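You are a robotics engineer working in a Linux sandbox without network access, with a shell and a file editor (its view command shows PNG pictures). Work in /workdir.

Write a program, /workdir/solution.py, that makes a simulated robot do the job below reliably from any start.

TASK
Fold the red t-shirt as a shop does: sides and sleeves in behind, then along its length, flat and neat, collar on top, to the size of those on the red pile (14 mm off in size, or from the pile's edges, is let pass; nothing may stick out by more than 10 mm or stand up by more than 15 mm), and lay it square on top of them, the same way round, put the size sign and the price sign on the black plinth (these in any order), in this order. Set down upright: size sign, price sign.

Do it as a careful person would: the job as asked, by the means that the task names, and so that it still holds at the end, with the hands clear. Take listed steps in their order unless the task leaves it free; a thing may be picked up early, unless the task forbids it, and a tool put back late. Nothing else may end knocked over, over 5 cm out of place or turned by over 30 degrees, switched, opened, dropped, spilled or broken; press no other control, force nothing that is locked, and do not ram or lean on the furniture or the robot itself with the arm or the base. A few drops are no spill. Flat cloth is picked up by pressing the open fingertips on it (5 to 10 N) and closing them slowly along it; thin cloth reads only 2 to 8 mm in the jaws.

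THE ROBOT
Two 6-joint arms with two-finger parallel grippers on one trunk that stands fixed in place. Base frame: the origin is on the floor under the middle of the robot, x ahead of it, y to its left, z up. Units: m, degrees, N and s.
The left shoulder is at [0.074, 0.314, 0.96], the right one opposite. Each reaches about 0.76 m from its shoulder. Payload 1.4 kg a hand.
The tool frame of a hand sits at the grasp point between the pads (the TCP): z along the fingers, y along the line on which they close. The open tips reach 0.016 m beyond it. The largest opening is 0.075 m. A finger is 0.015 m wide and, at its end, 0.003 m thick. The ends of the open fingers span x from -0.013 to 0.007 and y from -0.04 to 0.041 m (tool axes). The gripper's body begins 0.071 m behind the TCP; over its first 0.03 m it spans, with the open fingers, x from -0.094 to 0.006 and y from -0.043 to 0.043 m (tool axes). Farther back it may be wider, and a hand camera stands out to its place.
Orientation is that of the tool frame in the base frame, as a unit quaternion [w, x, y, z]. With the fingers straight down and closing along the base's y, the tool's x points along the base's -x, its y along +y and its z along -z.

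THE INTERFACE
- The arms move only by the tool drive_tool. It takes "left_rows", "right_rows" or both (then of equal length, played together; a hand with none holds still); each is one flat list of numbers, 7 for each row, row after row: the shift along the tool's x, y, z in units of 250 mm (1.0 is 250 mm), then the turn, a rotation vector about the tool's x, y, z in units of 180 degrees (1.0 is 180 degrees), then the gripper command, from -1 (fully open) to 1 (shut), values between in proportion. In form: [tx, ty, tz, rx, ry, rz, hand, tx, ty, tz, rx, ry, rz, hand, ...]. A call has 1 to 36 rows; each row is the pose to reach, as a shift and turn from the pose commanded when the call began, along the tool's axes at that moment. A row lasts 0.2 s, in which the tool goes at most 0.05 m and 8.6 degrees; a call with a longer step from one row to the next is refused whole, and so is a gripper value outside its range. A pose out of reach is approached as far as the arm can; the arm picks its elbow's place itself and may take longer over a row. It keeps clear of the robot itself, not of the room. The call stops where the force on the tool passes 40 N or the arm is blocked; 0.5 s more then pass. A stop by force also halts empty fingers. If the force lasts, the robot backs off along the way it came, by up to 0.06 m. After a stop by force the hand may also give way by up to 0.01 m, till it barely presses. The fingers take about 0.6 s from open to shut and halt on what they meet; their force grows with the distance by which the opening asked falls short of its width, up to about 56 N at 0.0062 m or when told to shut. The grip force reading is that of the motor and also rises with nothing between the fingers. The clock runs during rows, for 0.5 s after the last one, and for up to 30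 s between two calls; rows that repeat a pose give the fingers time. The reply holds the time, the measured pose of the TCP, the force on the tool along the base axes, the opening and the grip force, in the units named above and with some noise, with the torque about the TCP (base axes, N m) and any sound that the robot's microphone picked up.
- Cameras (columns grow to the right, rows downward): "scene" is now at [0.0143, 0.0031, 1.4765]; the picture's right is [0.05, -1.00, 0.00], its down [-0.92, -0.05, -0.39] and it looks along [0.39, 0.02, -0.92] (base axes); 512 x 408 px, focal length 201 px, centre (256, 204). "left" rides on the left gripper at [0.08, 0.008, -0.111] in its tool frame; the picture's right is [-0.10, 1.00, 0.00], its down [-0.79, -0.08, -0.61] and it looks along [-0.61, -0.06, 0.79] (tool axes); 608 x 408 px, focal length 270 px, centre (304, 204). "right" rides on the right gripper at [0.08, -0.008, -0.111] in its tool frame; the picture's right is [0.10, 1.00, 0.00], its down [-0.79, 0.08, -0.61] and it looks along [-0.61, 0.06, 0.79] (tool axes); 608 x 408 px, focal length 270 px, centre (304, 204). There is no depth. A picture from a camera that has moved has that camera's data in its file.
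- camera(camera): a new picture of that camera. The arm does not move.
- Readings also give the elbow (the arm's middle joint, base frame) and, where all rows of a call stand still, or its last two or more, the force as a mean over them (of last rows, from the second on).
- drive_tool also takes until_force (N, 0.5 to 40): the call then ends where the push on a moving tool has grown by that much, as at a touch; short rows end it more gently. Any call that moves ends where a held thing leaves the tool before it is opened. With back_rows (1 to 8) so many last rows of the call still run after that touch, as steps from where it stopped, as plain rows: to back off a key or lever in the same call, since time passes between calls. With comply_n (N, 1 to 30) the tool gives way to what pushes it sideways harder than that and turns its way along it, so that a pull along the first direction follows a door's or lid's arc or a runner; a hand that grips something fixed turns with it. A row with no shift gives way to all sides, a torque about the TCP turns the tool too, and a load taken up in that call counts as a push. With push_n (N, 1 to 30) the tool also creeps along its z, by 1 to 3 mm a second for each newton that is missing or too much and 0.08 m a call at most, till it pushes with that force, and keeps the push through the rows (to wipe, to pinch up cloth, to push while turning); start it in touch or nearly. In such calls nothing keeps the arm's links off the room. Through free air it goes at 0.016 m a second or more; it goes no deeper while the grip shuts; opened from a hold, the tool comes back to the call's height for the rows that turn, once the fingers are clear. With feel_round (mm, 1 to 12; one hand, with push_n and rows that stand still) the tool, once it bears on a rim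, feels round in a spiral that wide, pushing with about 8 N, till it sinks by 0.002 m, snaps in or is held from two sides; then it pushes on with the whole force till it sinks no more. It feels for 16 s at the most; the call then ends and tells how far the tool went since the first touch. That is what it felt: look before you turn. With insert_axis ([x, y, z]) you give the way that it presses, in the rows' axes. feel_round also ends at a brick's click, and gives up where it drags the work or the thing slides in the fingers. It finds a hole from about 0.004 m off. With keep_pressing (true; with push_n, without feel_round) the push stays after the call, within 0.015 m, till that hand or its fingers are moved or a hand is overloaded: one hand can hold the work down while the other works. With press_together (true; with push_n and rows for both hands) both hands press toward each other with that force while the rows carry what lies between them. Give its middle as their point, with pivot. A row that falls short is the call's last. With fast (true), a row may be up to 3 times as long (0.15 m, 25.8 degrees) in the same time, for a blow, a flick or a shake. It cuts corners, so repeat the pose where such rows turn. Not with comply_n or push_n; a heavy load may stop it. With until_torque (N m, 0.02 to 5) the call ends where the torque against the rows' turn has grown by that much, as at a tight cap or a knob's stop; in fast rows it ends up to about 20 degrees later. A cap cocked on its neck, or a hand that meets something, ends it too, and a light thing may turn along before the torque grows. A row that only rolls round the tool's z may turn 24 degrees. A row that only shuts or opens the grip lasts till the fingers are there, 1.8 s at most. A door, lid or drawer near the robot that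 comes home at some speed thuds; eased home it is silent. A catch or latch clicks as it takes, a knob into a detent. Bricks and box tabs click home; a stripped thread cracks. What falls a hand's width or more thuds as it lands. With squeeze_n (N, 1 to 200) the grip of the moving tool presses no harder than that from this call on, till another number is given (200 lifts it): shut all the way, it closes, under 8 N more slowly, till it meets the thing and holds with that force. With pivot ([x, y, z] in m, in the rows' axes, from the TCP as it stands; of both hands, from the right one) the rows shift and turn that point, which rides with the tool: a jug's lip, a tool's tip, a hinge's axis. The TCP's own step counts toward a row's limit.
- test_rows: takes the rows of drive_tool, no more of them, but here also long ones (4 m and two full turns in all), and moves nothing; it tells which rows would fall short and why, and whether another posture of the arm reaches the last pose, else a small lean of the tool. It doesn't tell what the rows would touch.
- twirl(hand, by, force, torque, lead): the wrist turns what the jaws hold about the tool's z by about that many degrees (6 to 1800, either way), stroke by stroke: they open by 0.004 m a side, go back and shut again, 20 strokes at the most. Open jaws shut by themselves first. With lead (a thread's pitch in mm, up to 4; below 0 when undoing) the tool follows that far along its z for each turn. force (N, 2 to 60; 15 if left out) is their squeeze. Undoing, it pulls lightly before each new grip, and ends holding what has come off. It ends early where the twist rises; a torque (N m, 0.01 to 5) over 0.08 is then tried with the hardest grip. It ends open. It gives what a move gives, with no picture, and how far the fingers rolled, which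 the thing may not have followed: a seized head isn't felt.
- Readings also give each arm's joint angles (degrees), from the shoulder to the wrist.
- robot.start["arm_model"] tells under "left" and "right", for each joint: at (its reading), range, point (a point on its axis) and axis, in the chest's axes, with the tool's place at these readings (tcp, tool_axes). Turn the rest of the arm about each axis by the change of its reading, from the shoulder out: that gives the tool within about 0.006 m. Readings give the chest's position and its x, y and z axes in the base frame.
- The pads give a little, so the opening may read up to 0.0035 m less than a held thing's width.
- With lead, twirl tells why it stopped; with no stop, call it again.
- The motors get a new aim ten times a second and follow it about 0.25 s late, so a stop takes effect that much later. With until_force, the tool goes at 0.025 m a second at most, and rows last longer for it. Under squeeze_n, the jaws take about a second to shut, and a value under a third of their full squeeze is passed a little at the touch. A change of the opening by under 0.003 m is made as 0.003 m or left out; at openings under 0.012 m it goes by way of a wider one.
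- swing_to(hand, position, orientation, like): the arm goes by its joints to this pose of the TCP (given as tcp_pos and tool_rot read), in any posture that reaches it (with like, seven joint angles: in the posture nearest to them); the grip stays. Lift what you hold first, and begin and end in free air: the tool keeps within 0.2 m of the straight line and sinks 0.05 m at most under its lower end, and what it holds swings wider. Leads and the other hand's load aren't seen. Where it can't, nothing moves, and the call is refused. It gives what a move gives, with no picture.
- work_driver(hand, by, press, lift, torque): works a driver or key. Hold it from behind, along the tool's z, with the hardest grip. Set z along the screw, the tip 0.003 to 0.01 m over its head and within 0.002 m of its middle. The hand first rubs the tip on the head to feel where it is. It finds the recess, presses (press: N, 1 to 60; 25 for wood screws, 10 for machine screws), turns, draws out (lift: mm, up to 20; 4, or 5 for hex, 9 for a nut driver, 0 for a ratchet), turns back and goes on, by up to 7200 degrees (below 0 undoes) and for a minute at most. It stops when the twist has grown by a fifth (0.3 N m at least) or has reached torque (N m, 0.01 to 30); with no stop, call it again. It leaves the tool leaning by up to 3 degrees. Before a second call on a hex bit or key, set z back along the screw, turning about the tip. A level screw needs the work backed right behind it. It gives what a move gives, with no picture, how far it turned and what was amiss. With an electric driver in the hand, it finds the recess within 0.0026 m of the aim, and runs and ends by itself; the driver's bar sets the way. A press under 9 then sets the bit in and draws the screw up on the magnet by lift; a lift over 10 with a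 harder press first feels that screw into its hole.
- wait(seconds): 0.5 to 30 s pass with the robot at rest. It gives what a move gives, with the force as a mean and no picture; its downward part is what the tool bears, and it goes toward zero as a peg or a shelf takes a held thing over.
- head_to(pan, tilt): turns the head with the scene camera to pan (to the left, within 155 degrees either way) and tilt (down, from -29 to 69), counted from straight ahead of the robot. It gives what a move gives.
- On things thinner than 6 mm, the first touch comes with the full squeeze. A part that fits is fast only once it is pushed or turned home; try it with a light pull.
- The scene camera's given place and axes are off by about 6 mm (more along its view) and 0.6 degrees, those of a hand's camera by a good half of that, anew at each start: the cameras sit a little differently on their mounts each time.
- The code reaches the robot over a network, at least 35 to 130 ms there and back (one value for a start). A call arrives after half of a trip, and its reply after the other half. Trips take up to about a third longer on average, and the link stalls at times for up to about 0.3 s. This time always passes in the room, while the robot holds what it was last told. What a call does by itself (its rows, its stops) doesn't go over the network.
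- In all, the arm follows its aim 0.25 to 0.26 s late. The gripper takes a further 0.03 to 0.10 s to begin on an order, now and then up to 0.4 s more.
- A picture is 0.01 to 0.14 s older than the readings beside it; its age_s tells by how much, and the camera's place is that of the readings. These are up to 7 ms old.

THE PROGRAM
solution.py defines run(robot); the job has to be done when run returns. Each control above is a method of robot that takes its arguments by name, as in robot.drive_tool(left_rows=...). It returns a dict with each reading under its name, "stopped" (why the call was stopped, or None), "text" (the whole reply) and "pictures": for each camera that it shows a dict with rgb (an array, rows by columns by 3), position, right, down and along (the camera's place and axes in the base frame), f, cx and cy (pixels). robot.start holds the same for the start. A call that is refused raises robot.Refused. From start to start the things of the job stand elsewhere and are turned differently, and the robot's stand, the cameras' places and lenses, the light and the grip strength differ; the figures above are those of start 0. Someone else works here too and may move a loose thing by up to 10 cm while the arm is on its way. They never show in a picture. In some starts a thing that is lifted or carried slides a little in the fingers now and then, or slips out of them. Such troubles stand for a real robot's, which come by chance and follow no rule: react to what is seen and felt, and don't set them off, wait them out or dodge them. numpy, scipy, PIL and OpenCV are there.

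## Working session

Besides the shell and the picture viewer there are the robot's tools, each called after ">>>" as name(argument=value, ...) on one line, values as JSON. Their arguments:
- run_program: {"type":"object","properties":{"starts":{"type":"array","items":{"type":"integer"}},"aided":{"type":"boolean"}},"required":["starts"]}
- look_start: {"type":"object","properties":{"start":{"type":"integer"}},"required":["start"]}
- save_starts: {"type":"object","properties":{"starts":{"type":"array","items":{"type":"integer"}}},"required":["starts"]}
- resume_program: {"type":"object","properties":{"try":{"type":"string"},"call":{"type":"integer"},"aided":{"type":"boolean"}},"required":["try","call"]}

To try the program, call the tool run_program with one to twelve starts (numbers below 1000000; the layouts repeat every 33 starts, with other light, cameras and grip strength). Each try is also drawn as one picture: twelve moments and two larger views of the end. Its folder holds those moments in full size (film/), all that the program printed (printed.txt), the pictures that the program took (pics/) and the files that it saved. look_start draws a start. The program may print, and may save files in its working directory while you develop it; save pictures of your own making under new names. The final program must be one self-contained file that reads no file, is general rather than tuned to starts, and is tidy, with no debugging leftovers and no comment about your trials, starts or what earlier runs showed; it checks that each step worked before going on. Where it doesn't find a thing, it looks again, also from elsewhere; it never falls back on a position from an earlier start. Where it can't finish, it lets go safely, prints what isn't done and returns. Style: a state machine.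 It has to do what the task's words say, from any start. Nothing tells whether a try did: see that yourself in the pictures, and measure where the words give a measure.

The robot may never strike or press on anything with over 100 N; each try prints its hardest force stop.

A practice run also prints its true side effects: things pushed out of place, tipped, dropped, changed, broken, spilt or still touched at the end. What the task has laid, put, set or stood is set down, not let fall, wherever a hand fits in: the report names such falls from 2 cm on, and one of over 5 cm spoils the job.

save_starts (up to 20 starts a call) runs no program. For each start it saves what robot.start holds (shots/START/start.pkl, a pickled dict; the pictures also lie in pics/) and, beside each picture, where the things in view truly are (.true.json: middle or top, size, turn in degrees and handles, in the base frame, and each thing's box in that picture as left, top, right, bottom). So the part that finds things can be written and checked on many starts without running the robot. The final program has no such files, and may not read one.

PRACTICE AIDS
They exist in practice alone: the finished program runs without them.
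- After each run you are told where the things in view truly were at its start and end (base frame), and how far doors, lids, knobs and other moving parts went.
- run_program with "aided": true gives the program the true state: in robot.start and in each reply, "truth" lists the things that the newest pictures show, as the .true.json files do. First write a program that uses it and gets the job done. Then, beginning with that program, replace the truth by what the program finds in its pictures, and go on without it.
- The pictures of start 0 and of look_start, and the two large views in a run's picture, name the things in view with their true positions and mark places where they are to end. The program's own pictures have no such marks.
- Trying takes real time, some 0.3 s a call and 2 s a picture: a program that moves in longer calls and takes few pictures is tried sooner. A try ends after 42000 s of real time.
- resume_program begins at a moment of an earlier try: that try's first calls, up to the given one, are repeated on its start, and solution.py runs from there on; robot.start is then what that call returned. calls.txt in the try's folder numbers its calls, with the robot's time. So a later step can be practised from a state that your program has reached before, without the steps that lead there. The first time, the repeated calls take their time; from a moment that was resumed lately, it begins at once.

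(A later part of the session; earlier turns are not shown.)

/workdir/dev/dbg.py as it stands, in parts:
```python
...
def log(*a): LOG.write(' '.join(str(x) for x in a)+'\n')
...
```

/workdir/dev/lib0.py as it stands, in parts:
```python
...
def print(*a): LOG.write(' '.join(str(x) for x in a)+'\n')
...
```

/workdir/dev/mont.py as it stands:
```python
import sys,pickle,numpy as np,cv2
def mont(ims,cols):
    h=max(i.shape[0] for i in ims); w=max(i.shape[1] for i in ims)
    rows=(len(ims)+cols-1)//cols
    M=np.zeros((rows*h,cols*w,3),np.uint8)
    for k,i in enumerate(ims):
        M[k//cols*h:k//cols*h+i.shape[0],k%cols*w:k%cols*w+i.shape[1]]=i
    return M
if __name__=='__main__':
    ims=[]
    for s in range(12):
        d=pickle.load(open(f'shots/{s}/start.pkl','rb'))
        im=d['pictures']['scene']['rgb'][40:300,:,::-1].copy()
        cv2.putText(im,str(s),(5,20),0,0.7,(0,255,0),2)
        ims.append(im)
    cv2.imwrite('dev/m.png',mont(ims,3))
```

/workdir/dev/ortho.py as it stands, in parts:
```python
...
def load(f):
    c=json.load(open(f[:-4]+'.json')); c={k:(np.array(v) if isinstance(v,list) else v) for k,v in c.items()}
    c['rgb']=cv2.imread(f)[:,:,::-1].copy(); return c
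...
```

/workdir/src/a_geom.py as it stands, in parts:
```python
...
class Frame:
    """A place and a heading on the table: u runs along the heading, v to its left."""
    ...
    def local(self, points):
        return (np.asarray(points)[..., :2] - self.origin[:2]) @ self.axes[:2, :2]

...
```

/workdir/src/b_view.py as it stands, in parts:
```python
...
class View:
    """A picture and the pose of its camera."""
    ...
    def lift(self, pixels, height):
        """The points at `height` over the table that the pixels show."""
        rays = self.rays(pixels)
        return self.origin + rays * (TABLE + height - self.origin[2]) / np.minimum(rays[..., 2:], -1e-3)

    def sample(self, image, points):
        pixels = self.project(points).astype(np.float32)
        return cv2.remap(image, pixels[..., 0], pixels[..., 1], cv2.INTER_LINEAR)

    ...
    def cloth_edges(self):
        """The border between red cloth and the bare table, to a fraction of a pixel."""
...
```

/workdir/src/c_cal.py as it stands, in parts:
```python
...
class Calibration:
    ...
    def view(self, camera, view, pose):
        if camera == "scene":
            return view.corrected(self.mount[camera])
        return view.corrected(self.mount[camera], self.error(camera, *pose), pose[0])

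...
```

```bash
cd /workdir; cat src/e_fold.py dev/dbg.py dev/h9.py dev/e8.py dev/e10.py
```

```text
# ---------------------------------------------------------------- folding

WIDTH, LENGTH = 0.163, 0.178
CUFF_LOW, CUFF_TOP = HALF_SHIRT[2], HALF_SHIRT[3]
CUFF_SLANT = bearing(CUFF_TOP - CUFF_LOW)
PINCH_OPENING = 0.03
HOLDS = 0.001  # the jaws read more than this with cloth between them
FOLD_EDGE = 0.005  # height of a fold's outermost line


def strip_outline(width):
    half = np.vstack([[(0, width / 2), (np.interp(width / 2, (0.0545, 0.1145), (0.3444, 0.3183)), width / 2)],
                      HALF_SHIRT[7:]])
    return np.vstack([half, [(0.341, 0)], half[::-1] * (1, -1)])


def fit_line(along, across):
    """Slope and offset of the line through most of the points, and the scatter of them all about it."""
    if len(along) < 8:
        raise Failed("an edge of the t-shirt is hidden")
    slope, offset = stats.siegelslopes(across, along)
    return slope, offset, np.percentile(np.abs(across - slope * along - offset), 85)


def side_line(local, sign, span=(0.012, 0.15)):
    on_side = (local[:, 0] > span[0]) & (local[:, 0] < span[1]) & (np.abs(sign * local[:, 1] - 0.1) < 0.06)
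    return fit_line(local[on_side, 0], sign * local[on_side, 1])


def least_tilt(hand, tip, yaw, slack=0.016):
    for tilt in range(48):
        if reachable(hand, tip, attitude(yaw, tilt), slack):
            return tilt
    raise Failed(f"the {hand} hand can't reach {np.round(tip, 2)}")


def pinch(arms, grips, opening=PINCH_OPENING, depth=0.007):
    """Sets one fingertip on the cloth and one beside its edge, and draws the outer one to the inner one.

    Each hand's grip is a point on the edge, the direction into the cloth and the hand's attitude.
    """
    middles = {hand: edge + inward * (opening / 2 - 0.004) for hand, (edge, inward, _) in grips.items()}
    for hand, (_, _, rot) in grips.items():
        arms.travel(hand, middles[hand] + 0.05 * UP, rot, opening)
    for height, speed in ((0.008, 0.08), (-depth, 0.03)):
        arms.follow({hand: [(middles[hand] + height * UP, rot)] for hand, (_, _, rot) in grips.items()}, speed=speed)
    arms.play({hand: [(arms.aim[hand][0] + inward * opening / 2 * min(1.2 * shut, 1), arms.aim[hand][1],
                       opening * (1 - shut)) for shut in (0.18, 0.36, 0.54, 0.7, 1, 1)]
               for hand, (_, inward, _) in grips.items()})
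    return all(arms.width(hand) > HOLDS for hand in grips)


def fold_side(arms, shirt, hand, width, arc=0.55, bow=0.015, first=(-0.012, 0.02), sweep=0.012, eyaw=-CUFF_SLANT):
    """Folds the hand's side over by its sleeve, till the shirt is `width` wide."""
    sign = SIGN[hand]
    cuff = shirt.at(*(CUFF_LOW + 0.3 * (CUFF_TOP - CUFF_LOW)) * (1, sign))
    yaw = shirt.yaw + sign * CUFF_SLANT
    rot = attitude(yaw, least_tilt(hand, cuff + 0.05 * UP, yaw))
    if not pinch(arms, {hand: (cuff, -sign * rot[:, 1], rot)}):
        raise Failed("pinch")

    def unmoved(local):
        own = sign * local[:, 1]
        return ((local[:, 0] < 0.004) | ((own > 0.12) & (local[:, 0] < 0.15))
                | ((own < 0.05) & (local[:, 0] > 0.33) & (own > -0.05))
                | ((own < 0.05) & off_cuffs(local) & (width > 0.2)))

    view = arms.look("scene")
    shirt = fit_outline(view.lift(view.cloth_edges(), CLOTH), shirt, SHIRT, unmoved, (0.005, 0.002, 0.002))[0]
    u, v = shirt.local(arms.tip(hand)[0]) * (1, sign)
    radius = v - WIDTH / 2
    goal = vec(u + first[0], WIDTH / 2 - radius + first[1])
    poses, tilt = [], least_tilt(hand, cuff, yaw)
    for share in np.linspace(0, 1, 13)[1:]:
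        over, up = (1 - np.cos(np.pi * share)) / 2, np.sin(np.pi * share)
        tip = shirt.at(u + (goal[0] - u) * share - bow * up, sign * (v + (goal[1] - v) * over),
                       arc * radius * up + 0.018 * share)
        yaw = shirt.yaw + sign * (CUFF_SLANT + (eyaw - CUFF_SLANT) * over)
        tilt = max(tilt, least_tilt(hand, tip, yaw, 0.016 + 0.012 * share))
        poses.append((tip, attitude(yaw, tilt)))
    arms.follow({hand: poses}, speed=0.1)
    rot = poses[-1][1]

    for _ in range(4):
        view = arms.look("scene")
        local = shirt.local(view.lift(view.cloth_edges(), FOLD_EDGE))
        own, other = side_line(local, sign), side_line(local, -sign)
        slope, surplus = own[0] + other[0] - 0.01, own[1] + other[1] + 0.25 * (own[0] + other[0]) - width
        profile(arms, shirt, 'held', v=view); log('   slope %.3f surplus %.1f scatter %.1f' % (slope, surplus * 1000, own[2] * 1000), (shirt.local(arms.tip(hand)[0]) * (1, sign) - (u, WIDTH / 2 - radius)) * 1000)
        if own[2] > 0.004:
            raise Failed("the side did not turn over down to the hem")
        step = vec(np.clip(-0.14 * slope, -0.004, 0.012), np.clip(-1.5 * surplus, -0.025, 0))
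        if np.abs(step).max() < 0.003:
            break
        tip = arms.target(hand)[0] + shirt.axes @ vec(step[0], sign * step[1], 0)
        rot = lean_to_reach(hand, tip, rot, rot[:, 1])
        arms.move(hand, tip, rot, speed=0.04)
    smooth_out(arms, (hand,), -sign * rot[:, 1], sweep, 0.06)
    return shirt


def smooth_out(arms, hands, direction, height, stroke):
    """Lets go and brushes on over the cloth, which lays the pinched edge flat."""
    arms.shift({hand: UP * (height - arms.height(hand)) for hand in hands}, opening=PINCH_OPENING)
    for _ in range(2):
        arms.shift({hand: UP * np.clip(height - arms.height(hand), -0.004, 0.004) + direction * stroke / 2
                    for hand in hands}, speed=0.06)
    arms.rise(hands, 0.09)

# ======== development aids
import time, pickle
np.set_printoptions(precision=4,suppress=True,linewidth=170)
T0=time.time()
LOG=open('log.txt','w',buffering=1)
def log(*a): LOG.write(' '.join(str(x) for x in a)+'\n')
_play=Arms.play
NC=[0]; TEXT=[]
class Spy:
    def __init__(s,r): s.r=r
    def __getattr__(s,k):
        f=getattr(s.r,k)
        if k in('start','Refused'): return f
        def g(**kw):
            NC[0]+=1; r=f(**kw)
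            if k=='drive_tool': TEXT.append(r['text'])
            return r
        return g
_init=Arms.__init__
def init(self,robot): _init(self,Spy(robot))
Arms.__init__=init
def play(self,rows,**o):
    TEXT.clear(); ok=_play(self,rows,**o); l=self.reading
    extra=[x[:250] for x in '\n'.join(TEXT).split('\n') if x and not x.startswith(('left_','right_','chest','head','t:','left joints','right joints'))]
    for hand,rr in rows.items():
        want=rr[-1][0]; tip,R=self.tip(hand)
        log(f"  #{NC[0]} t={l['t']} {hand[0]} n={len(rr)} tip={((tip-UP*TABLE)*1000).round(1)} d={((self.read_pose(hand)[0]-want)*1000).round(0)} z={R[:,2].round(2)} F={l[hand+'_force']} w={l[hand+'_gripper_width']*1000:.1f} gf={l[hand+'_finger_force']} wall={time.time()-T0:.0f}",o or '',extra or '','' if ok else 'NOTOK')
    return ok
Arms.play=play
_shot=Arms.shot
NS=[0]
def snap(arms,cam,name):
    r=arms.robot.camera(camera=cam); v=arms.calibration.view(cam,View(r['pictures'][cam]),None if cam=='scene' else arms.read_pose(cam))
    keep(v,cam,name); arms.truth={t['name']:t for t in r.get('truth') or []}
    if cam=='scene' and 'red t-shirt' in arms.truth:
        t=arms.truth['red t-shirt']; log('   truth',t['centre'],'top',t['top_z'],t['own_corners'],t['neck'])
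    return v
def keep(v,cam,name):
    import json
    NS[0]+=1; f='v%02d_%s_%s'%(NS[0],name,cam[0]); cv2.imwrite(f+'.png',v.rgb[:,:,::-1])
    json.dump(dict(position=v.origin.tolist(),right=v.axes[:,0].tolist(),down=v.axes[:,1].tolist(),along=v.axes[:,2].tolist(),f=v.focal,cx=v.centre[0]+.5,cy=v.centre[1]+.5),open(f+'.json','w'))
    log('  pic',f)
def fr(F): return '(%.4f %.4f %.1f)'%(F.origin[0],F.origin[1],F.yaw)
def dump_cal(c): return repr({k:{h:[round(float(x),5) for x in v] for h,v in d.items()} for k,d in (('arm',c.arm),('mount',c.mount))})
def load_cal(arms,d):
    arms.calibration.arm={h:np.array(v) for h,v in d['arm'].items()}; arms.calibration.mount={h:np.array(v) for h,v in d['mount'].items()}
def calibrate(robot,n=8):
    arms=Arms(robot)
    for h in HANDS: arms.park(h)
    arms.reading=arms.robot.head_to(pan=-5,tilt=58)
    shots=[arms.shot('scene')]; shirt=find_open_shirt(shots[0][1]); log('shirt0',fr(shirt))
    for h in HANDS:
        for p in survey_poses(h,shirt,n):
            arms.swing(h,p.joints,FULL_OPEN); shots.append(arms.shot(h))
        arms.park(h)
    arms.shots=shots
    shirt,sh=arms.calibration.fit(shots,shirt); log('shirt',fr(shirt),sh.round(2)); log('CAL',dump_cal(arms.calibration))
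    return arms,shirt

import os
STARTS=[[0.2837, 0.5717, 0.9529, 0.2706, -0.0386, 0.9528], [0.2627, 0.465, 0.9527, 0.3092, -0.1258, 0.9528], [0.3018, 0.2535, 0.9526, 0.271, -0.038, 0.9523], [0.2418, 0.484, 0.9947, 0.3116, -0.1209, 0.9526], [0.2962, 0.5597, 0.9504, 0.3238, -0.0749, 0.9528], [0.3171, 0.2347, 0.9523, 0.2691, -0.0476, 0.9525], [0.2754, 0.446, 0.9517, 0.3596, -0.1631, 0.9527], [0.2704, 0.4466, 0.9771, 0.2535, -0.1001, 1.0156], [0.2689, 0.4486, 0.9746, 0.3356, -0.2083, 0.9916], [0.3613, 0.1593, 0.9524, 0.3097, -0.1227, 0.9523], [0.259, 0.4713, 0.9524, 0.3106, -0.1197, 0.9532], [0.2043, 0.5155, 1.0173, 0.2682, -0.053, 0.99], [0.1956, 0.523, 1.0189, 0.2735, -0.0126, 0.9526], [0.2599, 0.4667, 0.9851, 0.3187, -0.099, 0.9529], [0.3405, 0.5087, 0.9516, 0.2848, -0.1738, 1.0223], [0.2995, 0.1465, 1.0016, 0.2629, -0.0734, 0.9819], [0.3204, 0.2309, 0.9893, 0.2701, -0.0404, 0.9529], [0.3212, 0.2297, 0.989, 0.3132, -0.1143, 0.9528], [0.3161, 0.1073, 0.9526, 0.2579, -0.0879, 1.0172], [0.3075, 0.1316, 0.9526, 0.358, -0.1664, 0.9526], [0.2822, 0.4315, 1.0134, 0.3285, -0.2192, 0.9525], [0.2898, 0.1653, 0.9863, 0.2643, -0.0722, 1.0041], [0.3475, 0.1863, 0.9525, 0.3227, -0.0891, 0.9526], [0.3438, 0.1928, 0.9527, 0.3213, -0.0862, 0.9531], [0.239, 0.486, 1.0262, 0.2658, -0.0683, 0.9903], [0.2748, 0.4418, 1.0188, 0.3802, -0.2326, 0.9527], [0.3633, 0.4701, 0.9503, 0.306, -0.2498, 1.0243], [0.3579, 0.3735, 0.9525, 0.273, -0.0185, 0.9849], [0.3171, 0.1026, 0.9527, 0.349, -0.1812, 0.9528], [0.2882, 0.1679, 0.9993, 0.3263, -0.0739, 0.9526], [0.2307, 0.4991, 0.9758, 0.2691, -0.0456, 0.9523], [0.2215, 0.5039, 0.9752, 0.2713, -0.0271, 0.9526], [0.1927, 0.522, 1.0281, 0.2721, -0.0238, 0.9528]]
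def layout(robot):
    p=np.r_[robot.start['left_tcp_pos'],robot.start['right_tcp_pos']]
    return int(np.argmin(np.linalg.norm(np.array(STARTS)-p,axis=1)))
def number(): return int(os.getcwd().split('start')[-1])
def sideview(arms,hand,aim,yaw,name,dist=0.13,h=0.045):
    tip=aim-turn('z',yaw)[:,0]*dist+UP*h; rot=attitude(yaw,47)
    arms.travel(hand,tip+UP*0.07,rot,FULL_OPEN); arms.move(hand,tip,rot); v=snap(arms,hand,name); arms.move(hand,tip+UP*0.07,rot); return v

def profile(arms,shirt,name,cam='scene',v=None):
    v=v or snap(arms,cam,name); l=shirt.local(v.lift(v.cloth_edges(),0.005)); out=[]
    for s in (1,-1):
        row=[]
        for u in (0.02,0.07,0.12,0.17,0.22,0.27,0.31):
            m=(np.abs(l[:,0]-u)<0.012)&(l[:,1]*s>0.04)&(l[:,1]*s<0.16)
            row.append(np.median(l[m,1]*s)*1000 if m.sum()>2 else np.nan)
        out.append(row)
    out=np.array(out); f=lambda r:' '.join('%4.0f'%x for x in r)
    log('  PROF %-14s'%name,'L',f(out[0]),'| R',f(out[1]),'| W',f(out.sum(0)))
def look(self,cam): return snap(self,cam,'look')
Arms.look=look

def truth_frames(arms,shirt):
    true=Frame((0.3275,0.0375),-3.1)
    pile=Frame(shirt.at(*true.local(vec(0.522,-0.304))),-6+shirt.yaw-true.yaw); log('pile',fr(pile)); return pile

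def resumed(robot,logfile):
    arms=Arms(robot)
    for line in open('/workdir/runs/'+logfile+'/log.txt'):
        if line.startswith('CAL'): load_cal(arms,eval(line[4:]))
    for h in HANDS: arms.aim[h]=forward(h,PARK*(SIGN[h],1,1,1,1,1))
    return arms
def counter():
    try: k=int(open('/workdir/dev/counter').read())
    except Exception: k=0
    open('/workdir/dev/counter','w').write(str(k+1)); return k

def overview(arms,F,name,u=0.17,hand='left',z=0.16):
    s=SIGN[hand]; c=F.at(u,0,z); yaw=bearing(c-arm_base(hand)); tip=c+turn('z',yaw)[:,0]*0.04; rot=attitude(yaw,least_tilt(hand,tip,yaw,0.025)+2)
    arms.travel(hand,tip,rot,FULL_OPEN); snap(arms,hand,name)

def find_package(arms,strip):
    v=arms.look('scene'); l=strip.local(v.lift(v.cloth_edges(),0.008))
    m=(np.abs(l[:,1])<0.06)&(np.abs(l[:,0]-0.16)<0.06); sl,off,sc=fit_line(l[m,1],l[m,0])
    L=side_line(l,1,(0.2,0.3)); Rr=side_line(l,-1,(0.2,0.3)); mid=(L[1]+L[0]*0.22-Rr[1]-Rr[0]*0.22)/2
    log('package fold %.1f slope %.3f mid %.1f'%(off*1000,sl,mid*1000))
    return strip.moved(off,mid,-np.degrees(sl))


def find_strip(arms,guess,keep=None):
    v=arms.look('scene'); pts=v.lift(v.cloth_edges(),FOLD_EDGE)
    f,n=fit_outline(pts,guess,strip_outline(WIDTH),keep); log('strip',fr(f),n,len(pts)); return f,v

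def overview(arms,F,name,u=0.17,hand='left',z=0.16):
    s=SIGN[hand]; tip=F.at(u-0.02,0.03*s,z); rot=attitude(F.yaw-25*s,least_tilt(hand,tip,F.yaw-25*s)+2)
    arms.travel(hand,tip,rot,FULL_OPEN); snap(arms,hand,name)

def fold_length(arms,strip,arc=0.6,pull=0.22,zpull=0.02,vg=0.055,tilt=35,zend=0.03,sweep=0.02,speed=0.12,spread=0.0,short=0.03):
    log('LEN',{k:v for k,v in locals().items() if isinstance(v,(float,int,str,tuple))})
    ahead=strip.axes[:,0]
    rots={h:attitude(strip.yaw-90*SIGN[h],tilt) for h in HANDS}
    if not pinch(arms,{h:(strip.at(0,vg*SIGN[h]),ahead,rots[h]) for h in HANDS}): raise Failed('hem pinch')
    snap(arms,'right','hem')
    g={h:strip.local(arms.tip(h)[0]) for h in HANDS}; log(' g',g); u0=np.mean([g[h][0] for h in HANDS])
    back=max(strip.at(u0,0)[0]-pull,0)
    arms.follow({h:[(strip.at(u0-min(back,0.02),g[h][1],0.012),rots[h]),(strip.at(u0-back,g[h][1],zpull),rots[h])] for h in HANDS},speed=0.08)
    strip=strip.moved(-back,0)
    snap(arms,'scene','pulled')
    uf=0.178; R=uf-u0; goal=uf+R-short; paths={h:[] for h in HANDS}
    for sh in np.linspace(0,1,17)[1:]:
        over,up=(1-np.cos(np.pi*sh))/2,np.sin(np.pi*sh)
        for h in HANDS:
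            tip=strip.at(u0+(goal-u0)*over,g[h][1]+SIGN[h]*spread*min(1,3*sh),arc*R*up+zpull*(1-sh)+zend*sh)
            paths[h].append((tip,lean_to_reach(h,tip,rots[h],slack=0.016)))
    arms.follow(paths,speed=speed); snap(arms,'left','end')
    for _ in range(3):
        v=arms.look('scene'); l=strip.local(v.lift(v.cloth_edges(),0.008))
        m=(np.abs(l[:,1])<0.06)&(np.abs(l[:,0]-0.16)<0.06)
        sl,off,sc=fit_line(l[m,1],l[m,0]); log('   fold at %.1f slope %.3f scatter %.1f'%(off*1000,sl,sc*1000))
        step=np.clip(1.7*(0.172-off),0,0.04)
        if step<0.003: break
        arms.shift({h:ahead*step for h in HANDS},speed=0.05)
    smooth_out(arms,HANDS,ahead,sweep,0.05)
    for h in HANDS: arms.park(h)
    profile(arms,strip,'folded')
    return strip

def find_package(arms,strip):
    v=arms.look('scene'); l=strip.local(v.lift(v.cloth_edges(),0.008))
    m=(np.abs(l[:,1])<0.06)&(np.abs(l[:,0]-0.16)<0.06); sl,off,sc=fit_line(l[m,1],l[m,0])
    L=side_line(l,1,(0.2,0.3)); Rr=side_line(l,-1,(0.2,0.3)); mid=(L[1]+L[0]*0.22-Rr[1]-Rr[0]*0.22)/2
    log('package fold %.1f slope %.3f mid %.1f'%(off*1000,sl,mid*1000))
    return strip.moved(off,mid,-np.degrees(sl))

def transfer(arms,pk,pile,lean=0,opening=0.05,lean2=0,hang=0.19,zrel=0.055,speed=0.1,out=0.004):
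    log('TR',{k:v for k,v in locals().items() if isinstance(v,(float,int,str,tuple))})
    h='right'; ahead=pk.axes[:,0]
    def att(yaw,flip,lean): return turn('z',yaw)@turn('y',-lean)@attitude(-90 if flip else 90)
    rot=att(pk.yaw,0,lean); y=-rot[:,1]  # toward the inner/upper finger
    low=pk.at(-out,0); mid=low+y*opening/2
    arms.travel(h,mid+0.05*UP-0.01*ahead,rot,opening)
    arms.move(h,mid+0.008*UP-0.01*ahead*(lean>0),rot,speed=0.08); arms.move(h,mid-0.006*UP-0.01*ahead*(lean>0),rot,speed=0.03)
    snap(arms,h,'set')
    reach=opening*np.cos(np.radians(lean))
    poses=[(low+ahead*reach*min(1.2*s,1)+y*opening/2*(1-s)-0.006*UP,opening*(1-s)) for s in (0.12,0.24,0.36,0.48,0.6,0.72,0.85,1,1)]
    arms.play({h:[(*arms.calibration.to_read(h,t-rot@TIP,rot),w) for t,w in poses]})
    snap(arms,h,'grip'); snap(arms,'left','grip')
    tip=arms.target(h)[0]; g=pk.local(tip)[0]
    path=[(pk.at(g+0.05*(1-np.cos(a)),0,hang*np.sin(a)),att(pk.yaw,0,lean*(1-np.sin(a)))) for a in np.linspace(0,np.pi/2,7)[1:]]
    arms.follow({h:[(t,lean_to_reach(h,t,r,r[:,0],60)) for t,r in path]},speed=speed)
    snap(arms,'left','hang'); snap(arms,'scene','hang')
    near=pile.moved(-LENGTH/2,0)
    a=arms.target(h)[0]; b=near.at(0.11,0,0.04+hang); path=[]
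    a2=vec(0.38,-0.12,TABLE+0.04+hang); a3=vec(0.42,-0.25,a2[2]); r=att(pk.yaw,0,0)
    for s in (0.25,0.5,0.75,1):
        t=a+(a2-a)*s; path.append((t,lean_to_reach(h,t,r,r[:,0],60)))
    for s in np.linspace(0,1,9)[1:]:
        t=a2+(a3-a2)*s; r=attitude(pk.yaw+90+(pile.yaw-90-pk.yaw-90)*s)
        path.append((t,lean_to_reach(h,t,r)))
    for s in (0.33,0.66,1):
        t=a3+(b-a3)*s; path.append((t,lean_to_reach(h,t,r,r[:,0])))
    arms.follow({h:path},speed=0.12)
    tip=vec(0.42,0.0,TABLE+0.12); arms.travel('left',tip,attitude(-70,40))
    snap(arms,'left','over'); snap(arms,'scene','over')
    path=[]
    for s in np.linspace(0,1,9)[1:]:
        t=near.at(0.11+(0.02-0.11)*s**1.3,0,0.04+hang+(zrel-0.04-hang)*np.sin(s*np.pi/2))
        r=att(pile.yaw,1,lean2*s); path.append((t,lean_to_reach(h,t,r,r[:,0])))
    arms.follow({h:path[:4]},speed=0.08); snap(arms,'left','lay')
    arms.follow({h:path[4:]},speed=0.08); snap(arms,'left','laid'); snap(arms,'scene','laid')
    arms.grip([h],0.04,2); snap(arms,'left','open')
    arms.shift({h:-0.03*pile.axes[:,0]+0.02*UP},speed=0.05); arms.rise([h],0.14)
    snap(arms,'left','free')
    overview(arms,pile,'onpile',0.0,h,0.19); arms.park(h); arms.park('left'); snap(arms,'scene','final')

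VAR=[dict(),dict(arc=0.4),dict(arc=0.85),dict(vg=0.065),dict(vg=0.045,tilt=38),dict(tilt=28,vg=0.06),
     dict(spread=0.005),dict(sweep=0.014),dict(zend=0.02,sweep=0.016),dict(speed=0.22),dict(vg=0.07,tilt=25),dict(arc=0.6,short=0.02)]
TR=[dict(),dict(lean=30,lean2=30),dict(lean=45,lean2=45,opening=0.06),dict(opening=0.04),dict(lean=30,lean2=0,opening=0.06),dict(opening=0.065,lean2=30)]
def run(robot):
    k=number()//33
    arms,shirt=calibrate(robot)
    try:
        pile=truth_frames(arms,shirt)
        if k<3: overview(arms,pile,'pile',0.0,'right',0.19); arms.park('right')
        for hand,w,sw in (('left',WIDTH/2+0.1346,0.013),('right',WIDTH,0.016)):
            shirt=fold_side(arms,shirt,hand,w,sweep=sw); arms.park(hand); profile(arms,shirt,hand+'done')
        strip,v=find_strip(arms,shirt)
        strip=fold_length(arms,strip,**VAR[k%12])
        pk=find_package(arms,strip)
        overview(arms,strip,'folded',0.26)
        tip=vec(0.40,0.21,TABLE+0.12); arms.travel('left',tip,attitude(-90,35)); snap(arms,'left','side')
        transfer(arms,pk,pile,**TR[k%6])
    except Exception as e:
        import traceback; log(traceback.format_exc())
def spin(arms,hand,centre,goal,yaw0,dyaw,height=0.008,opening=0.075):
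    rot=attitude(yaw0)
    arms.travel(hand,centre+0.06*UP,lean_to_reach(hand,centre+0.06*UP,rot,slack=0.02),opening)
    arms.move(hand,centre+0.03*UP,rot,speed=0.08); arms.move(hand,centre+height*UP,rot,speed=0.04)
    path=[(centre+(goal-centre)*s+height*UP,attitude(yaw0+dyaw*s)) for s in np.linspace(0,1,31)[1:]]
    path=[(t,lean_to_reach(hand,t,r)) for t,r in path]
    arms.follow({hand:path[:15]}); snap(arms,'scene','half'); arms.follow({hand:path[15:]})
    arms.rise([hand],0.08)

def flip(arms,pk,near,vg=0.058,tilt=33,opening=0.03,hang=0.19,top=0.0,spread=0.006):
    """pk: origin at the middle of the fold edge, heading into the package. near: the same for where it is to lie"""
    log('FLIP',{k:v for k,v in locals().items() if isinstance(v,(float,int,str,tuple))})
    inward=pk.axes[:,0]; yaw=wrap(pk.yaw+180)
    rots={h:attitude(yaw-90*SIGN[h],tilt) for h in HANDS}
    grips={h:(pk.at(0,-vg*SIGN[h]),inward,lean_to_reach(h,pk.at(0,-vg*SIGN[h],0.05),rots[h],slack=0.02)) for h in HANDS}
    if not pinch(arms,grips,opening): raise Failed('fold pinch')
    snap(arms,'right','grip')
    g={h:pk.local(arms.tip(h)[0]) for h in HANDS}; log(' g',g); u0=np.mean([g[h][0] for h in HANDS]); half=(g['right'][1]-g['left'][1])/2+spread
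    def poses(F,u,z,yaw):
        out={}
        for h in HANDS:
            t=F.at(u,0,z)+turn('z',yaw)[:,1]*half*SIGN[h]; out[h]=(t,lean_to_reach(h,t,attitude(yaw-90*SIGN[h],tilt),slack=0.016))
        return out
    def go(pp,speed): arms.follow({h:[p[h] for p in pp] for h in HANDS},speed=speed)
    go([poses(pk,u0+0.08*(1-np.cos(a)),hang*np.sin(a),yaw) for a in np.linspace(0,np.pi/2,7)[1:]],0.1)
    snap(arms,'scene','hang'); snap(arms,'right','hang')
    go([poses(near,0.2,top+hang,near.yaw)],0.1)
    go([poses(near,u,top+z,near.yaw) for u,z in ((0.18,0.15),(0.12,0.115),(0.07,0.07),(0.035,0.035),(0.012,0.018))],0.1)
    snap(arms,'right','laid')
    arms.grip(HANDS,0.03,2)
    arms.shift({h:-0.03*near.axes[:,0]+0.01*UP for h in HANDS},speed=0.05); arms.rise(HANDS,top+0.1)
    for h in HANDS: arms.park(h)

def push(arms,pile,dist):
    h='right'; t=pile.at(0,-WIDTH/2-0.025,0.006); r=attitude(pile.yaw+90); r=lean_to_reach(h,t+0.07*UP,r,r[:,1],slack=0.02) if False else lean_to_reach(h,t+0.07*UP,r,slack=0.02)
    arms.travel(h,t+0.07*UP,r,FULL_OPEN); arms.move(h,t,r,speed=0.08)
    for _ in range(2): arms.move(h,arms.target(h)[0]+pile.axes[:,1]*(dist+0.02)/2,r,speed=0.05)
    snap(arms,h,'push')
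    arms.shift({h:-0.02*pile.axes[:,1]}); arms.rise([h],0.1); arms.park(h); snap(arms,'scene','pushed')

def run(robot):
    k=counter()
    arms=resumed(robot,'013_start229')
    try:
        pile=Frame((0.5321,-0.3053),-6.4)
        pk=find_package(arms,Frame((0.3426,0.0433),-4.0).moved(-0.1525,0))
        c=pk.at(0.08,0); goal=vec(0.43,0.06,TABLE)
        spin(arms,'left',c,goal,-125,180-pk.yaw)
        overview(arms,Frame(goal,0),'spun',0); arms.park('left'); snap(arms,'scene','spun')
        push(arms,pile,0.06)
        pk=Frame(goal,180).moved(-0.08,0)
        v=arms.look('scene'); l=pk.local(v.lift(v.cloth_edges(),0.012))
        m=(np.abs(l[:,1])<0.055)&(np.abs(l[:,0])<0.04); sl,off,sc=fit_line(l[m,1],l[m,0])
        L=side_line(l,1,(0.02,0.12)); Rr=side_line(l,-1,(0.02,0.12)); mid=(L[1]+L[0]*0.04-Rr[1]-Rr[0]*0.04)/2
        pk=pk.moved(off,mid,-np.degrees(sl)); log('pk',fr(pk),sl,off,mid)
        near=Frame((0.33,0.0),0)
        flip(arms,pk,near)
        snap(arms,'scene','final'); overview(arms,near,'final',0.09)
        tip=vec(0.40,0.19,TABLE+0.10); arms.travel('left',tip,attitude(-90,40)); snap(arms,'left','side')
    except Exception as e:
        import traceback; log(traceback.format_exc())
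```

```bash
cd /workdir; cat dev/piles.py; python3 dev/piles.py; ls shots | wc -l; ls shots/0 shots/0/pics; cat dev/fake.py; cat dev/ortho.py dev/v.py
```

```text
import json,numpy as np
def things(s):
    th=[]
    for c in ['scene','left','right']:
        th+=json.load(open(f'/workdir/shots/{s}/pics/000_{c}.true.json'))['things']
    return th
if __name__=='__main__':
  for s in range(33):
    th=things(s); p=[t for t in th if 'folded' in t['name'] or 'pile' in t['name']]
    pl=[t for t in th if 'plinth' in t['name']]
    if not p: print(s,'none',pl[0]['top'] if pl else None); continue
    t=p[-1]; c=np.array(t.get('centre',t.get('top'))); col=(t['yaw']+90+180)%360-180
    near=c[:2]-0.089*np.array([np.cos(np.radians(col)),np.sin(np.radians(col))])
    sw=np.degrees(np.arctan2(near[1]+0.3,near[0]-0.06))
    print(s,t['name'],len(p),c,'col %.0f swing %.0f c-sw %.0f dist %.2f'%(col,sw,col-sw,np.hypot(near[1]+0.3,near[0]-0.06)),pl[0]['top'] if pl else None)
  print(p)
0 folded red t-shirt 6 [ 0.57  -0.282  0.75 ] col -18 swing 6 c-sw -24 dist 0.43 [0.415, -0.34, 0.755]
1 folded red t-shirt 6 [ 0.484 -0.426  0.75 ] col -7 swing -19 c-sw 12 dist 0.35 [0.315, -0.44, 0.755]
2 folded red t-shirt 6 [ 0.515 -0.337  0.75 ] col -9 swing -4 c-sw -5 dist 0.37 [0.265, -0.34, 0.755]
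3 folded red t-shirt 6 [ 0.566 -0.347  0.75 ] col 2 swing -7 c-sw 9 dist 0.42 [0.315, -0.39, 0.755]
4 folded red t-shirt 6 [ 0.578 -0.275  0.75 ] col 7 swing 2 c-sw 5 dist 0.43 [0.365, -0.34, 0.755]
5 folded red t-shirt 6 [ 0.576 -0.302  0.75 ] col -3 swing 0 c-sw -3 dist 0.43 [0.365, -0.34, 0.755]
6 folded red t-shirt 6 [ 0.577 -0.396  0.75 ] col 6 swing -14 c-sw 20 dist 0.44 [0.315, -0.44, 0.755]
7 none [0.365, -0.44, 0.755]
8 folded red t-shirt 3 [ 0.567 -0.526  0.77 ] col -20 swing -25 c-sw 5 dist 0.47 [0.415, -0.44, 0.755]
9 folded red t-shirt 6 [ 0.557 -0.383  0.75 ] col 14 swing -14 c-sw 28 dist 0.42 [0.365, -0.44, 0.755]
10 folded red t-shirt 6 [ 0.561 -0.4    0.75 ] col -24 swing -9 c-sw -15 dist 0.42 [0.315, -0.44, 0.755]
11 folded red t-shirt 6 [ 0.569 -0.272  0.75 ] col 1 swing 4 c-sw -3 dist 0.42 [0.365, -0.29, 0.755]
12 folded red t-shirt 6 [ 0.464 -0.312  0.75 ] col 5 swing -4 c-sw 9 dist 0.32 [0.315, -0.29, 0.755]
13 none [0.415, -0.39, 0.755]
14 none [0.365, -0.44, 0.755]
15 folded red t-shirt 3 [ 0.455 -0.413  0.77 ] col -8 swing -18 c-sw 10 dist 0.32 [0.315, -0.34, 0.755]
16 none [0.415, -0.34, 0.755]
17 folded red t-shirt 6 [ 0.586 -0.343  0.75 ] col -5 swing -5 c-sw -0 dist 0.44 [0.315, -0.39, 0.755]
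18 none [0.365, -0.44, 0.755]
19 folded red t-shirt 6 [ 0.561 -0.46   0.75 ] col 31 swing -26 c-sw 57 dist 0.47 [0.415, -0.44, 0.755]
20 none [0.415, -0.49, 0.755]
21 none [0.365, -0.39, 0.755]
22 folded red t-shirt 6 [ 0.403 -0.48   0.75 ] col -5 swing -34 c-sw 29 dist 0.31 [0.265, -0.39, 0.755]
23 none [0.265, -0.44, 0.755]
24 none [0.365, -0.39, 0.755]
25 folded red t-shirt 6 [ 0.492 -0.393  0.75 ] col 27 swing -21 c-sw 48 dist 0.38 [0.315, -0.44, 0.755]
26 folded red t-shirt 6 [ 0.44  -0.465  0.75 ] col -36 swing -20 c-sw -16 dist 0.33 [0.265, -0.49, 0.755]
27 folded red t-shirt 6 [ 0.52  -0.282  0.75 ] col -19 swing 7 c-sw -26 dist 0.38 [0.315, -0.29, 0.755]
28 folded red t-shirt 6 [ 0.591 -0.447  0.75 ] col -5 swing -17 c-sw 12 dist 0.46 [0.365, -0.44, 0.755]
29 folded red t-shirt 6 [ 0.457 -0.44   0.75 ] col -24 swing -18 c-sw -6 dist 0.33 [0.265, -0.39, 0.755]
30 none [0.365, -0.34, 0.755]
31 folded red t-shirt 6 [ 0.518 -0.306  0.75 ] col -9 swing 1 c-sw -10 dist 0.37 [0.365, -0.34, 0.755]
32 folded red t-shirt 6 [ 0.498 -0.222  0.75 ] col 10 swing 10 c-sw -0 dist 0.36 [0.315, -0.29, 0.755]
[{'name': 'folded red t-shirt', 'centre': [0.501, -0.23, 0.77], 'size': [0.163, 0.178, 0.02], 'yaw': -77.0, 'tilt': 0, 'foot_top_z': [0.76, 0.78], 'box': [303, 208, 346, 240]}, {'name': 'folded red t-shirt', 'centre': [0.498, -0.222, 0.75], 'size': [0.163, 0.178, 0.02], 'yaw': -80.0, 'tilt': 0, 'foot_top_z': [0.738, 0.762], 'box': [304, 220, 343, 243]}, {'name': 'folded red t-shirt', 'centre': [0.501, -0.23, 0.77], 'size': [0.163, 0.178, 0.02], 'yaw': -77.0, 'tilt': 0, 'foot_top_z': [0.76, 0.78]}, {'name': 'folded red t-shirt', 'centre': [0.498, -0.222, 0.75], 'size': [0.163, 0.178, 0.02], 'yaw': -80.0, 'tilt': 0, 'foot_top_z': [0.738, 0.762]}, {'name': 'folded red t-shirt',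 'centre': [0.501, -0.23, 0.77], 'size': [0.163, 0.178, 0.02], 'yaw': -77.0, 'tilt': 0, 'foot_top_z': [0.76, 0.78], 'box': [98, 196, 231, 271]}, {'name': 'folded red t-shirt', 'centre': [0.498, -0.222, 0.75], 'size': [0.163, 0.178, 0.02], 'yaw': -80.0, 'tilt': 0, 'foot_top_z': [0.738, 0.762], 'box': [108, 185, 234, 260]}]
33
shots/0:
pics
start.pkl

shots/0/pics:
000_left.json
000_left.png
000_left.true.json
000_right.json
000_right.png
000_right.true.json
000_scene.json
000_scene.png
000_scene.true.json
"""dry run of solution.py against a kinematic stand-in (checks script errors, reach and row limits only)"""
import os,sys,pickle,shutil
k=int(sys.argv[1]); d='/tmp/fake_start%d'%k; shutil.rmtree(d,ignore_errors=True); os.makedirs(d); os.chdir(d)
exec(open('/workdir/solution.py').read())
class Fake:
    class Refused(Exception): pass
    def __init__(s):
        s.start=pickle.load(open('/workdir/shots/%d/start.pkl'%(k%33),'rb')); s.t=0; s.pose={}; s.w={h:0.075 for h in HANDS}
        for h in HANDS:
            w,x,y,z=s.start[h+'_tool_rot']; s.pose[h]=(np.array(s.start[h+'_tcp_pos']),Rotation.from_quat([x,y,z,w]).as_matrix())
    def r(s):
        o=dict(t=round(s.t,1),stopped=None,text='',pictures={})
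        for h in HANDS:
            x,y,z,w=Rotation.from_matrix(s.pose[h][1]).as_quat()
            o.update({h+'_tcp_pos':s.pose[h][0].tolist(),h+'_tool_rot':[w,x,y,z],h+'_force':[0,0,0],h+'_gripper_width':s.w[h],h+'_finger_force':0})
        return o
    def wait(s,seconds): s.t+=seconds; return s.r()
    def head_to(s,**k): return s.r()
    def camera(s,camera): o=s.r(); o['pictures'][camera]=s.start['pictures'][camera]; return o
    def drive_tool(s,**kw):
        n=set()
        for h in HANDS:
            if h+'_rows' in kw:
                rows=np.array(kw[h+'_rows']).reshape(-1,7); n.add(len(rows)); p0,R0=s.pose[h]; p,R=p0,R0; assert len(rows)<=36
                for r in rows:
                    p2,R2=p0+R0@r[:3]*0.25,R0@exp_turn(r[3:6]*np.pi)
                    assert np.linalg.norm(p2-p)<=0.05 and np.degrees(np.linalg.norm(log_turn(R.T@R2)))<=8.6,'row too long'
                    P=Posture(h,p2,R2)
                    if P.slack<0.003 or np.any(np.abs(P.joints)>(145,116,172,88,80,117)): print('UNREACHABLE',h,p2,P.joints.round(0),P.slack)
                    p,R=p2,R2
                s.pose[h]=(p,R); s.w[h]=max((1-rows[-1,6])/2*0.075,0.003)
        assert len(n)==1; s.t+=0.5+0.2*n.pop(); return s.r()
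def calibrate(robot,n=8):
    arms=Arms(robot)
    for h in HANDS: arms.park(h)
    sys.path.insert(0,'/workdir/dev'); from piles import things
    t=[t for t in things(k%33) if t['name']=='red t-shirt'][0]; c=np.array(t['own_corners']); h=(c[0]+c[1])/2
    return arms,Frame(h,bearing(np.array(t['neck'])-h))
_fo=fit_outline
def fit_outline(points,frame,*a,**k): return (frame,100) if len(a)>2 or len(a[0])<20 else _fo(points,frame,*a,**k)
def side_line(local,sign,span=None): return 0.005,0.0815,0.001
def fit_line(a,b): return 0.0,(0.17 if NS[0]<2 or NS[0]>12 else 0),0.001
def counter(): return k//33
_res=resumed
def resumed(robot,f):
    for h in HANDS: robot.pose[h]=forward(h,PARK*(SIGN[h],1,1,1,1,1))
    return _res(robot,f)
run(Fake()); LOG.close()
L=open('log.txt').read().split('\n'); print('\n'.join(x[:170] for x in L[-int(sys.argv[2]) if len(sys.argv)>2 else -4:]))
import json,cv2,numpy as np
def load(f):
    c=json.load(open(f[:-4]+'.json')); c={k:(np.array(v) if isinstance(v,list) else v) for k,v in c.items()}
    c['rgb']=cv2.imread(f)[:,:,::-1].copy(); return c
def proj(c,P):
    d=P-c['position']; z=d@c['along']
    return c['cx']+c['f']*(d@c['right'])/z, c['cy']+c['f']*(d@c['down'])/z
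def ortho(c,x0,x1,y0,y1,z=0.743,res=0.001,grid=0.05):
    X,Y=np.meshgrid(np.arange(x1,x0,-res),np.arange(y1,y0,-res),indexing='ij')
    u,v=proj(c,np.stack([X,Y,np.full_like(X,z)],-1))
    im=cv2.remap(c['rgb'][:,:,::-1],(u-.5).astype('f4'),(v-.5).astype('f4'),cv2.INTER_CUBIC)
    if grid:
        for x in np.arange(np.ceil(x0/grid)*grid,x1,grid):
            r=int((x1-x)/res); cv2.putText(im,'%.2f'%x,(0,r+4),0,0.35,(255,0,0),1)
            for y in np.arange(np.ceil(y0/grid)*grid,y1,grid):
                q=int((y1-y)/res); cv2.circle(im,(q,r),1,(255,255,0),-1)
        for y in np.arange(np.ceil(y0/grid)*grid,y1,grid):
            cv2.putText(im,'%.2f'%y,(int((y1-y)/res)-14,im.shape[0]-3),0,0.35,(255,0,0),1)
    return im
if __name__=='__main__':
    import sys,glob
    from mont import mont
    cols=int(sys.argv[1]); box=list(map(float,sys.argv[2].split(','))); ims=[]
    for a in sys.argv[3:]:
        for f in sorted(glob.glob(a)):
            im=ortho(load(f),*box); cv2.putText(im,f.split('/')[1].split('_')[1]+' '+f.split('/')[-1][:-4],(30,14),0,0.5,(0,120,0),1); ims.append(im)
    cv2.imwrite('/workdir/dev/m.png',mont(ims,cols))
import sys,cv2,numpy as np,glob
sys.path.insert(0,'/workdir/dev')
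from mont import mont
# usage: v.py cols scale file[:x0,y0,x1,y1] ...
cols=int(sys.argv[1]);sc=float(sys.argv[2]);ims=[]
for a in sys.argv[3:]:
    f,*c=a.split(':')
    for g in sorted(glob.glob(f)):
        im=cv2.imread(g)
        if c:
            x0,y0,x1,y1=map(int,c[0].split(','));im=im[y0:y1,x0:x1]
        s=float(c[1]) if len(c)>1 else sc
        im=cv2.resize(im,None,fx=s,fy=s,interpolation=cv2.INTER_CUBIC if s>1 else cv2.INTER_AREA)
        cv2.putText(im,(g.split('/')[1].split('start')[-1]+' ' if g.startswith('runs') else '')+g.split('/')[-1][:-4],(3,14),0,0.5,(0,255,0),1)
        ims.append(im)
cv2.imwrite('/workdir/dev/m.png',mont(ims,cols))
```

```bash
cd /workdir; ls runs | sed 's/_start.*//' | uniq -c; ls runs/013_start31 runs/016*; cat dev/o.sh dev/p.sh dev/g.sh; python3 dev/v.py 2 1 runs/016*/v*final*.png runs/016*/v*side*.png
```

```text
      1 002
      1 004
      1 005
      4 006
      3 007
      8 008
     12 009
     12 010
     12 011
     12 012
     12 013
      1 014
      1 015
      1 016
runs/013_start31:
calls.txt
film
film.png
log.txt
pics
printed.txt
solution.py
v01_pile_r.json
v01_pile_r.png
v02_look_s.json
v02_look_s.png
v03_look_s.json
v03_look_s.png
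v04_look_s.json
v04_look_s.png
v05_look_s.json
v05_look_s.png
v06_leftdone_s.json
v06_leftdone_s.png
v07_look_s.json
v07_look_s.png
v08_look_s.json
v08_look_s.png
v09_look_s.json
v09_look_s.png
v10_look_s.json
v10_look_s.png
v11_rightdone_s.json
v11_rightdone_s.png
v12_look_s.json
v12_look_s.png
v13_hem_r.json
v13_hem_r.png
v14_pulled_s.json
v14_pulled_s.png
v15_end_l.json
v15_end_l.png
v16_look_s.json
v16_look_s.png
v17_folded_s.json
v17_folded_s.png
v18_look_s.json
v18_look_s.png

runs/016_start229:
calls.txt
film
film.png
log.txt
pics
printed.txt
solution.py
v01_look_s.json
v01_look_s.png
v02_half_s.json
v02_half_s.png
v03_spun_l.json
v03_spun_l.png
v04_spun_s.json
v04_spun_s.png
v05_push_r.json
v05_push_r.png
v06_pushed_s.json
v06_pushed_s.png
v07_look_s.json
v07_look_s.png
v08_grip_r.json
v08_grip_r.png
v09_hang_s.json
v09_hang_s.png
v10_hang_r.json
v10_hang_r.png
v11_laid_r.json
v11_laid_r.png
v12_final_s.json
v12_final_s.png
v13_final_l.json
v13_final_l.png
v14_side_l.json
v14_side_l.png
#!/bin/bash
# o.sh RUN name cols box : ortho of picture `name` for all starts of a run, in numeric order
r=$1; n=$2; cols=$3; box=$4; f=""
for s in $(ls -d /workdir/runs/${r}_start* | sed 's/.*start//' | sort -n); do f="$f $(ls runs/${r}_start$s/v*_$n.png 2>/dev/null | tail -1)"; done
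python3 dev/ortho.py $cols $box $f
#!/bin/bash
# p.sh RUN name cols scale [crop] : picture `name` for all starts of a run
r=$1; n=$2; f=""
for s in $(ls -d /workdir/runs/${r}_start* | sed 's/.*start//' | sort -n); do for g in $(ls runs/${r}_start$s/v*_$n.png 2>/dev/null | tail -1); do f="$f $g${5:+:$5}"; done; done
python3 dev/v.py $3 $4 $f
#!/bin/bash
# g.sh RUN pattern : grep the logs
for s in $(ls -d /workdir/runs/${1}_start* | sed 's/.*start//' | sort -n); do echo "== $s"; grep -E "$2" /workdir/runs/${1}_start$s/log.txt | cut -c1-${3:-170}; done
```

View /workdir/dev/m.png

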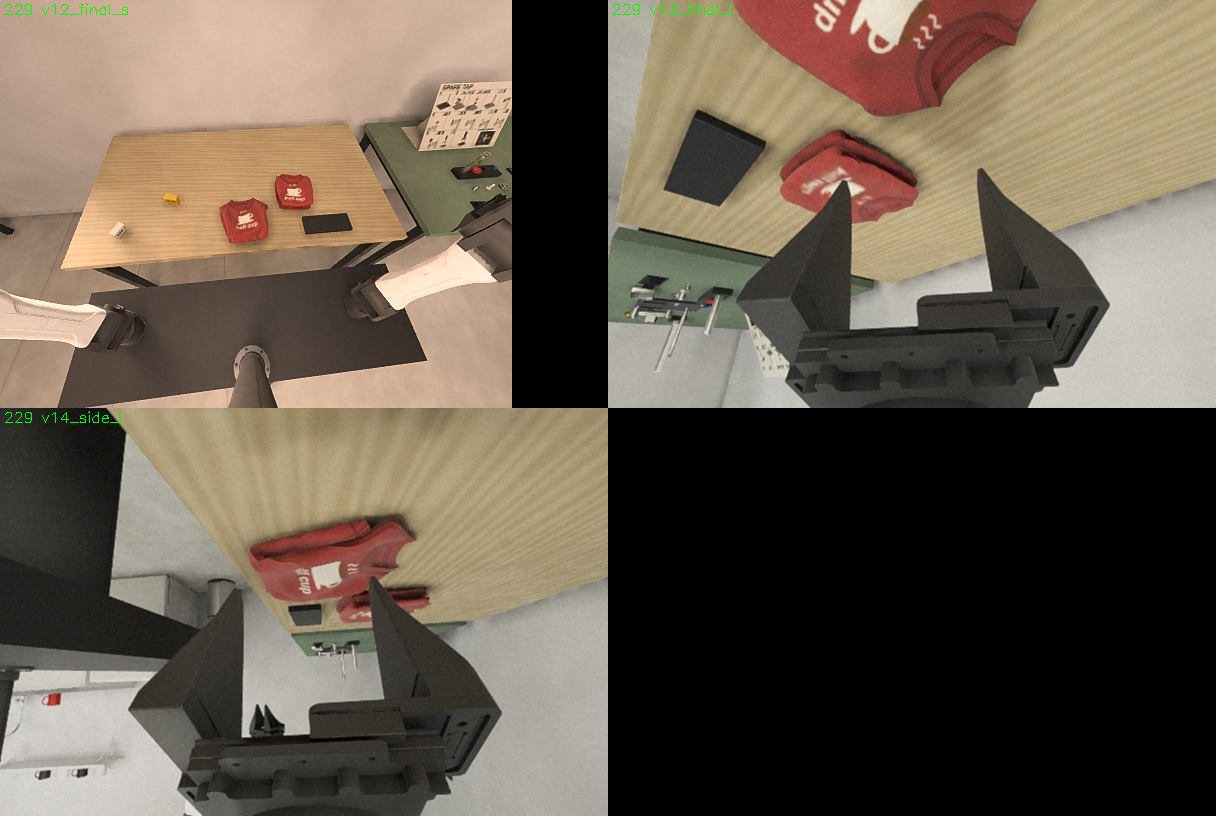

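```bash
cd /workdir; cat > dev/lv.py <<'E'
import json,glob,os,sys
src=''.join(open(f).read() for f in sorted(glob.glob('/workdir/src/[a-x]_*.py')))
exec(src)
np.set_printoptions(precision=4,suppress=True,linewidth=170)
def lv(f):
    c=json.load(open(f[:-4]+'.json')); c['rgb']=cv2.imread(f)[:,:,::-1].copy(); return View(c)
def fr(F): return '(%.4f %.4f %.1f)'%(F.origin[0],F.origin[1],F.yaw)
def ortho(view,F,z,half=0.13,res=0.0007,pts=(),polys=()):
    n=int(2*half/res); a=half-np.arange(n)*res; U,V=np.meshgrid(a,a,indexing='ij')
    P=F.origin+np.stack([U,V,np.full_like(U,z)],-1)@F.axes.T
    im=view.sample(view.rgb[:,:,::-1].copy(),P)
    px=lambda l:np.round((half-np.asarray(l)[...,::-1])/res).astype(np.int32)
    for p in polys: cv2.polylines(im,[px(p)],True,(255,255,0),1)
    for p in pts: cv2.circle(im,tuple(map(int,px(p))),1,(0,255,0),-1)
    return im
sys.path.insert(0,'/workdir/dev')
from mont import mont
def show(ims,cols): cv2.imwrite('/workdir/dev/m.png',mont(ims,cols))
E
cat > dev/t2.py <<'E'
exec(open('/workdir/dev/lv.py').read())
HALF=np.array([(-88,60),(-80,70),(-30,78),(40,79),(66,76),(76,60),(87,41),(79,22)])/1000
P=np.vstack([HALF,HALF[::-1]*(1,-1)]); box=np.array([(-89,81.5),(89,81.5),(89,-81.5),(-89,-81.5)])/1000
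ims=[]
for s in (31,64,97):
    L=open(f'runs/013_start{s}/log.txt').read().split('\n'); l=[x for x in L if x.startswith('pile')][0]; x,y,yaw=map(float,l[6:-1].split()); F=Frame((x,y),yaw)
    for f in ('v01_pile_r','v06_leftdone_s'):
        f=glob.glob(f'runs/013_start{s}/v*'+f[3:]+'.png')[0]; v=lv(f); e=F.local(v.lift(v.cloth_edges(),0.032)); print(f,F.local(v.origin),v.origin[2])
        ims.append(ortho(v,F,0.032,pts=e[np.abs(e).max(1)<0.125],polys=[P,box]))
show(ims[::2]+ims[1::2],3)
E
python3 dev/t2.py
```

```text
runs/013_start31/v01_pile_r.png [-0.1071 -0.081 ] 1.0453999868901773
runs/013_start31/v06_leftdone_s.png [-0.5242  0.2421] 1.4879337888616153
runs/013_start64/v01_pile_r.png [-0.1067 -0.0752] 1.0462183735321138
runs/013_start64/v07_leftdone_s.png [-0.529   0.2439] 1.4739032245056876
runs/013_start97/v01_pile_r.png [-0.1045 -0.0785] 1.0419070747634032
runs/013_start97/v06_leftdone_s.png [-0.5289  0.237 ] 1.4835600517218912
```

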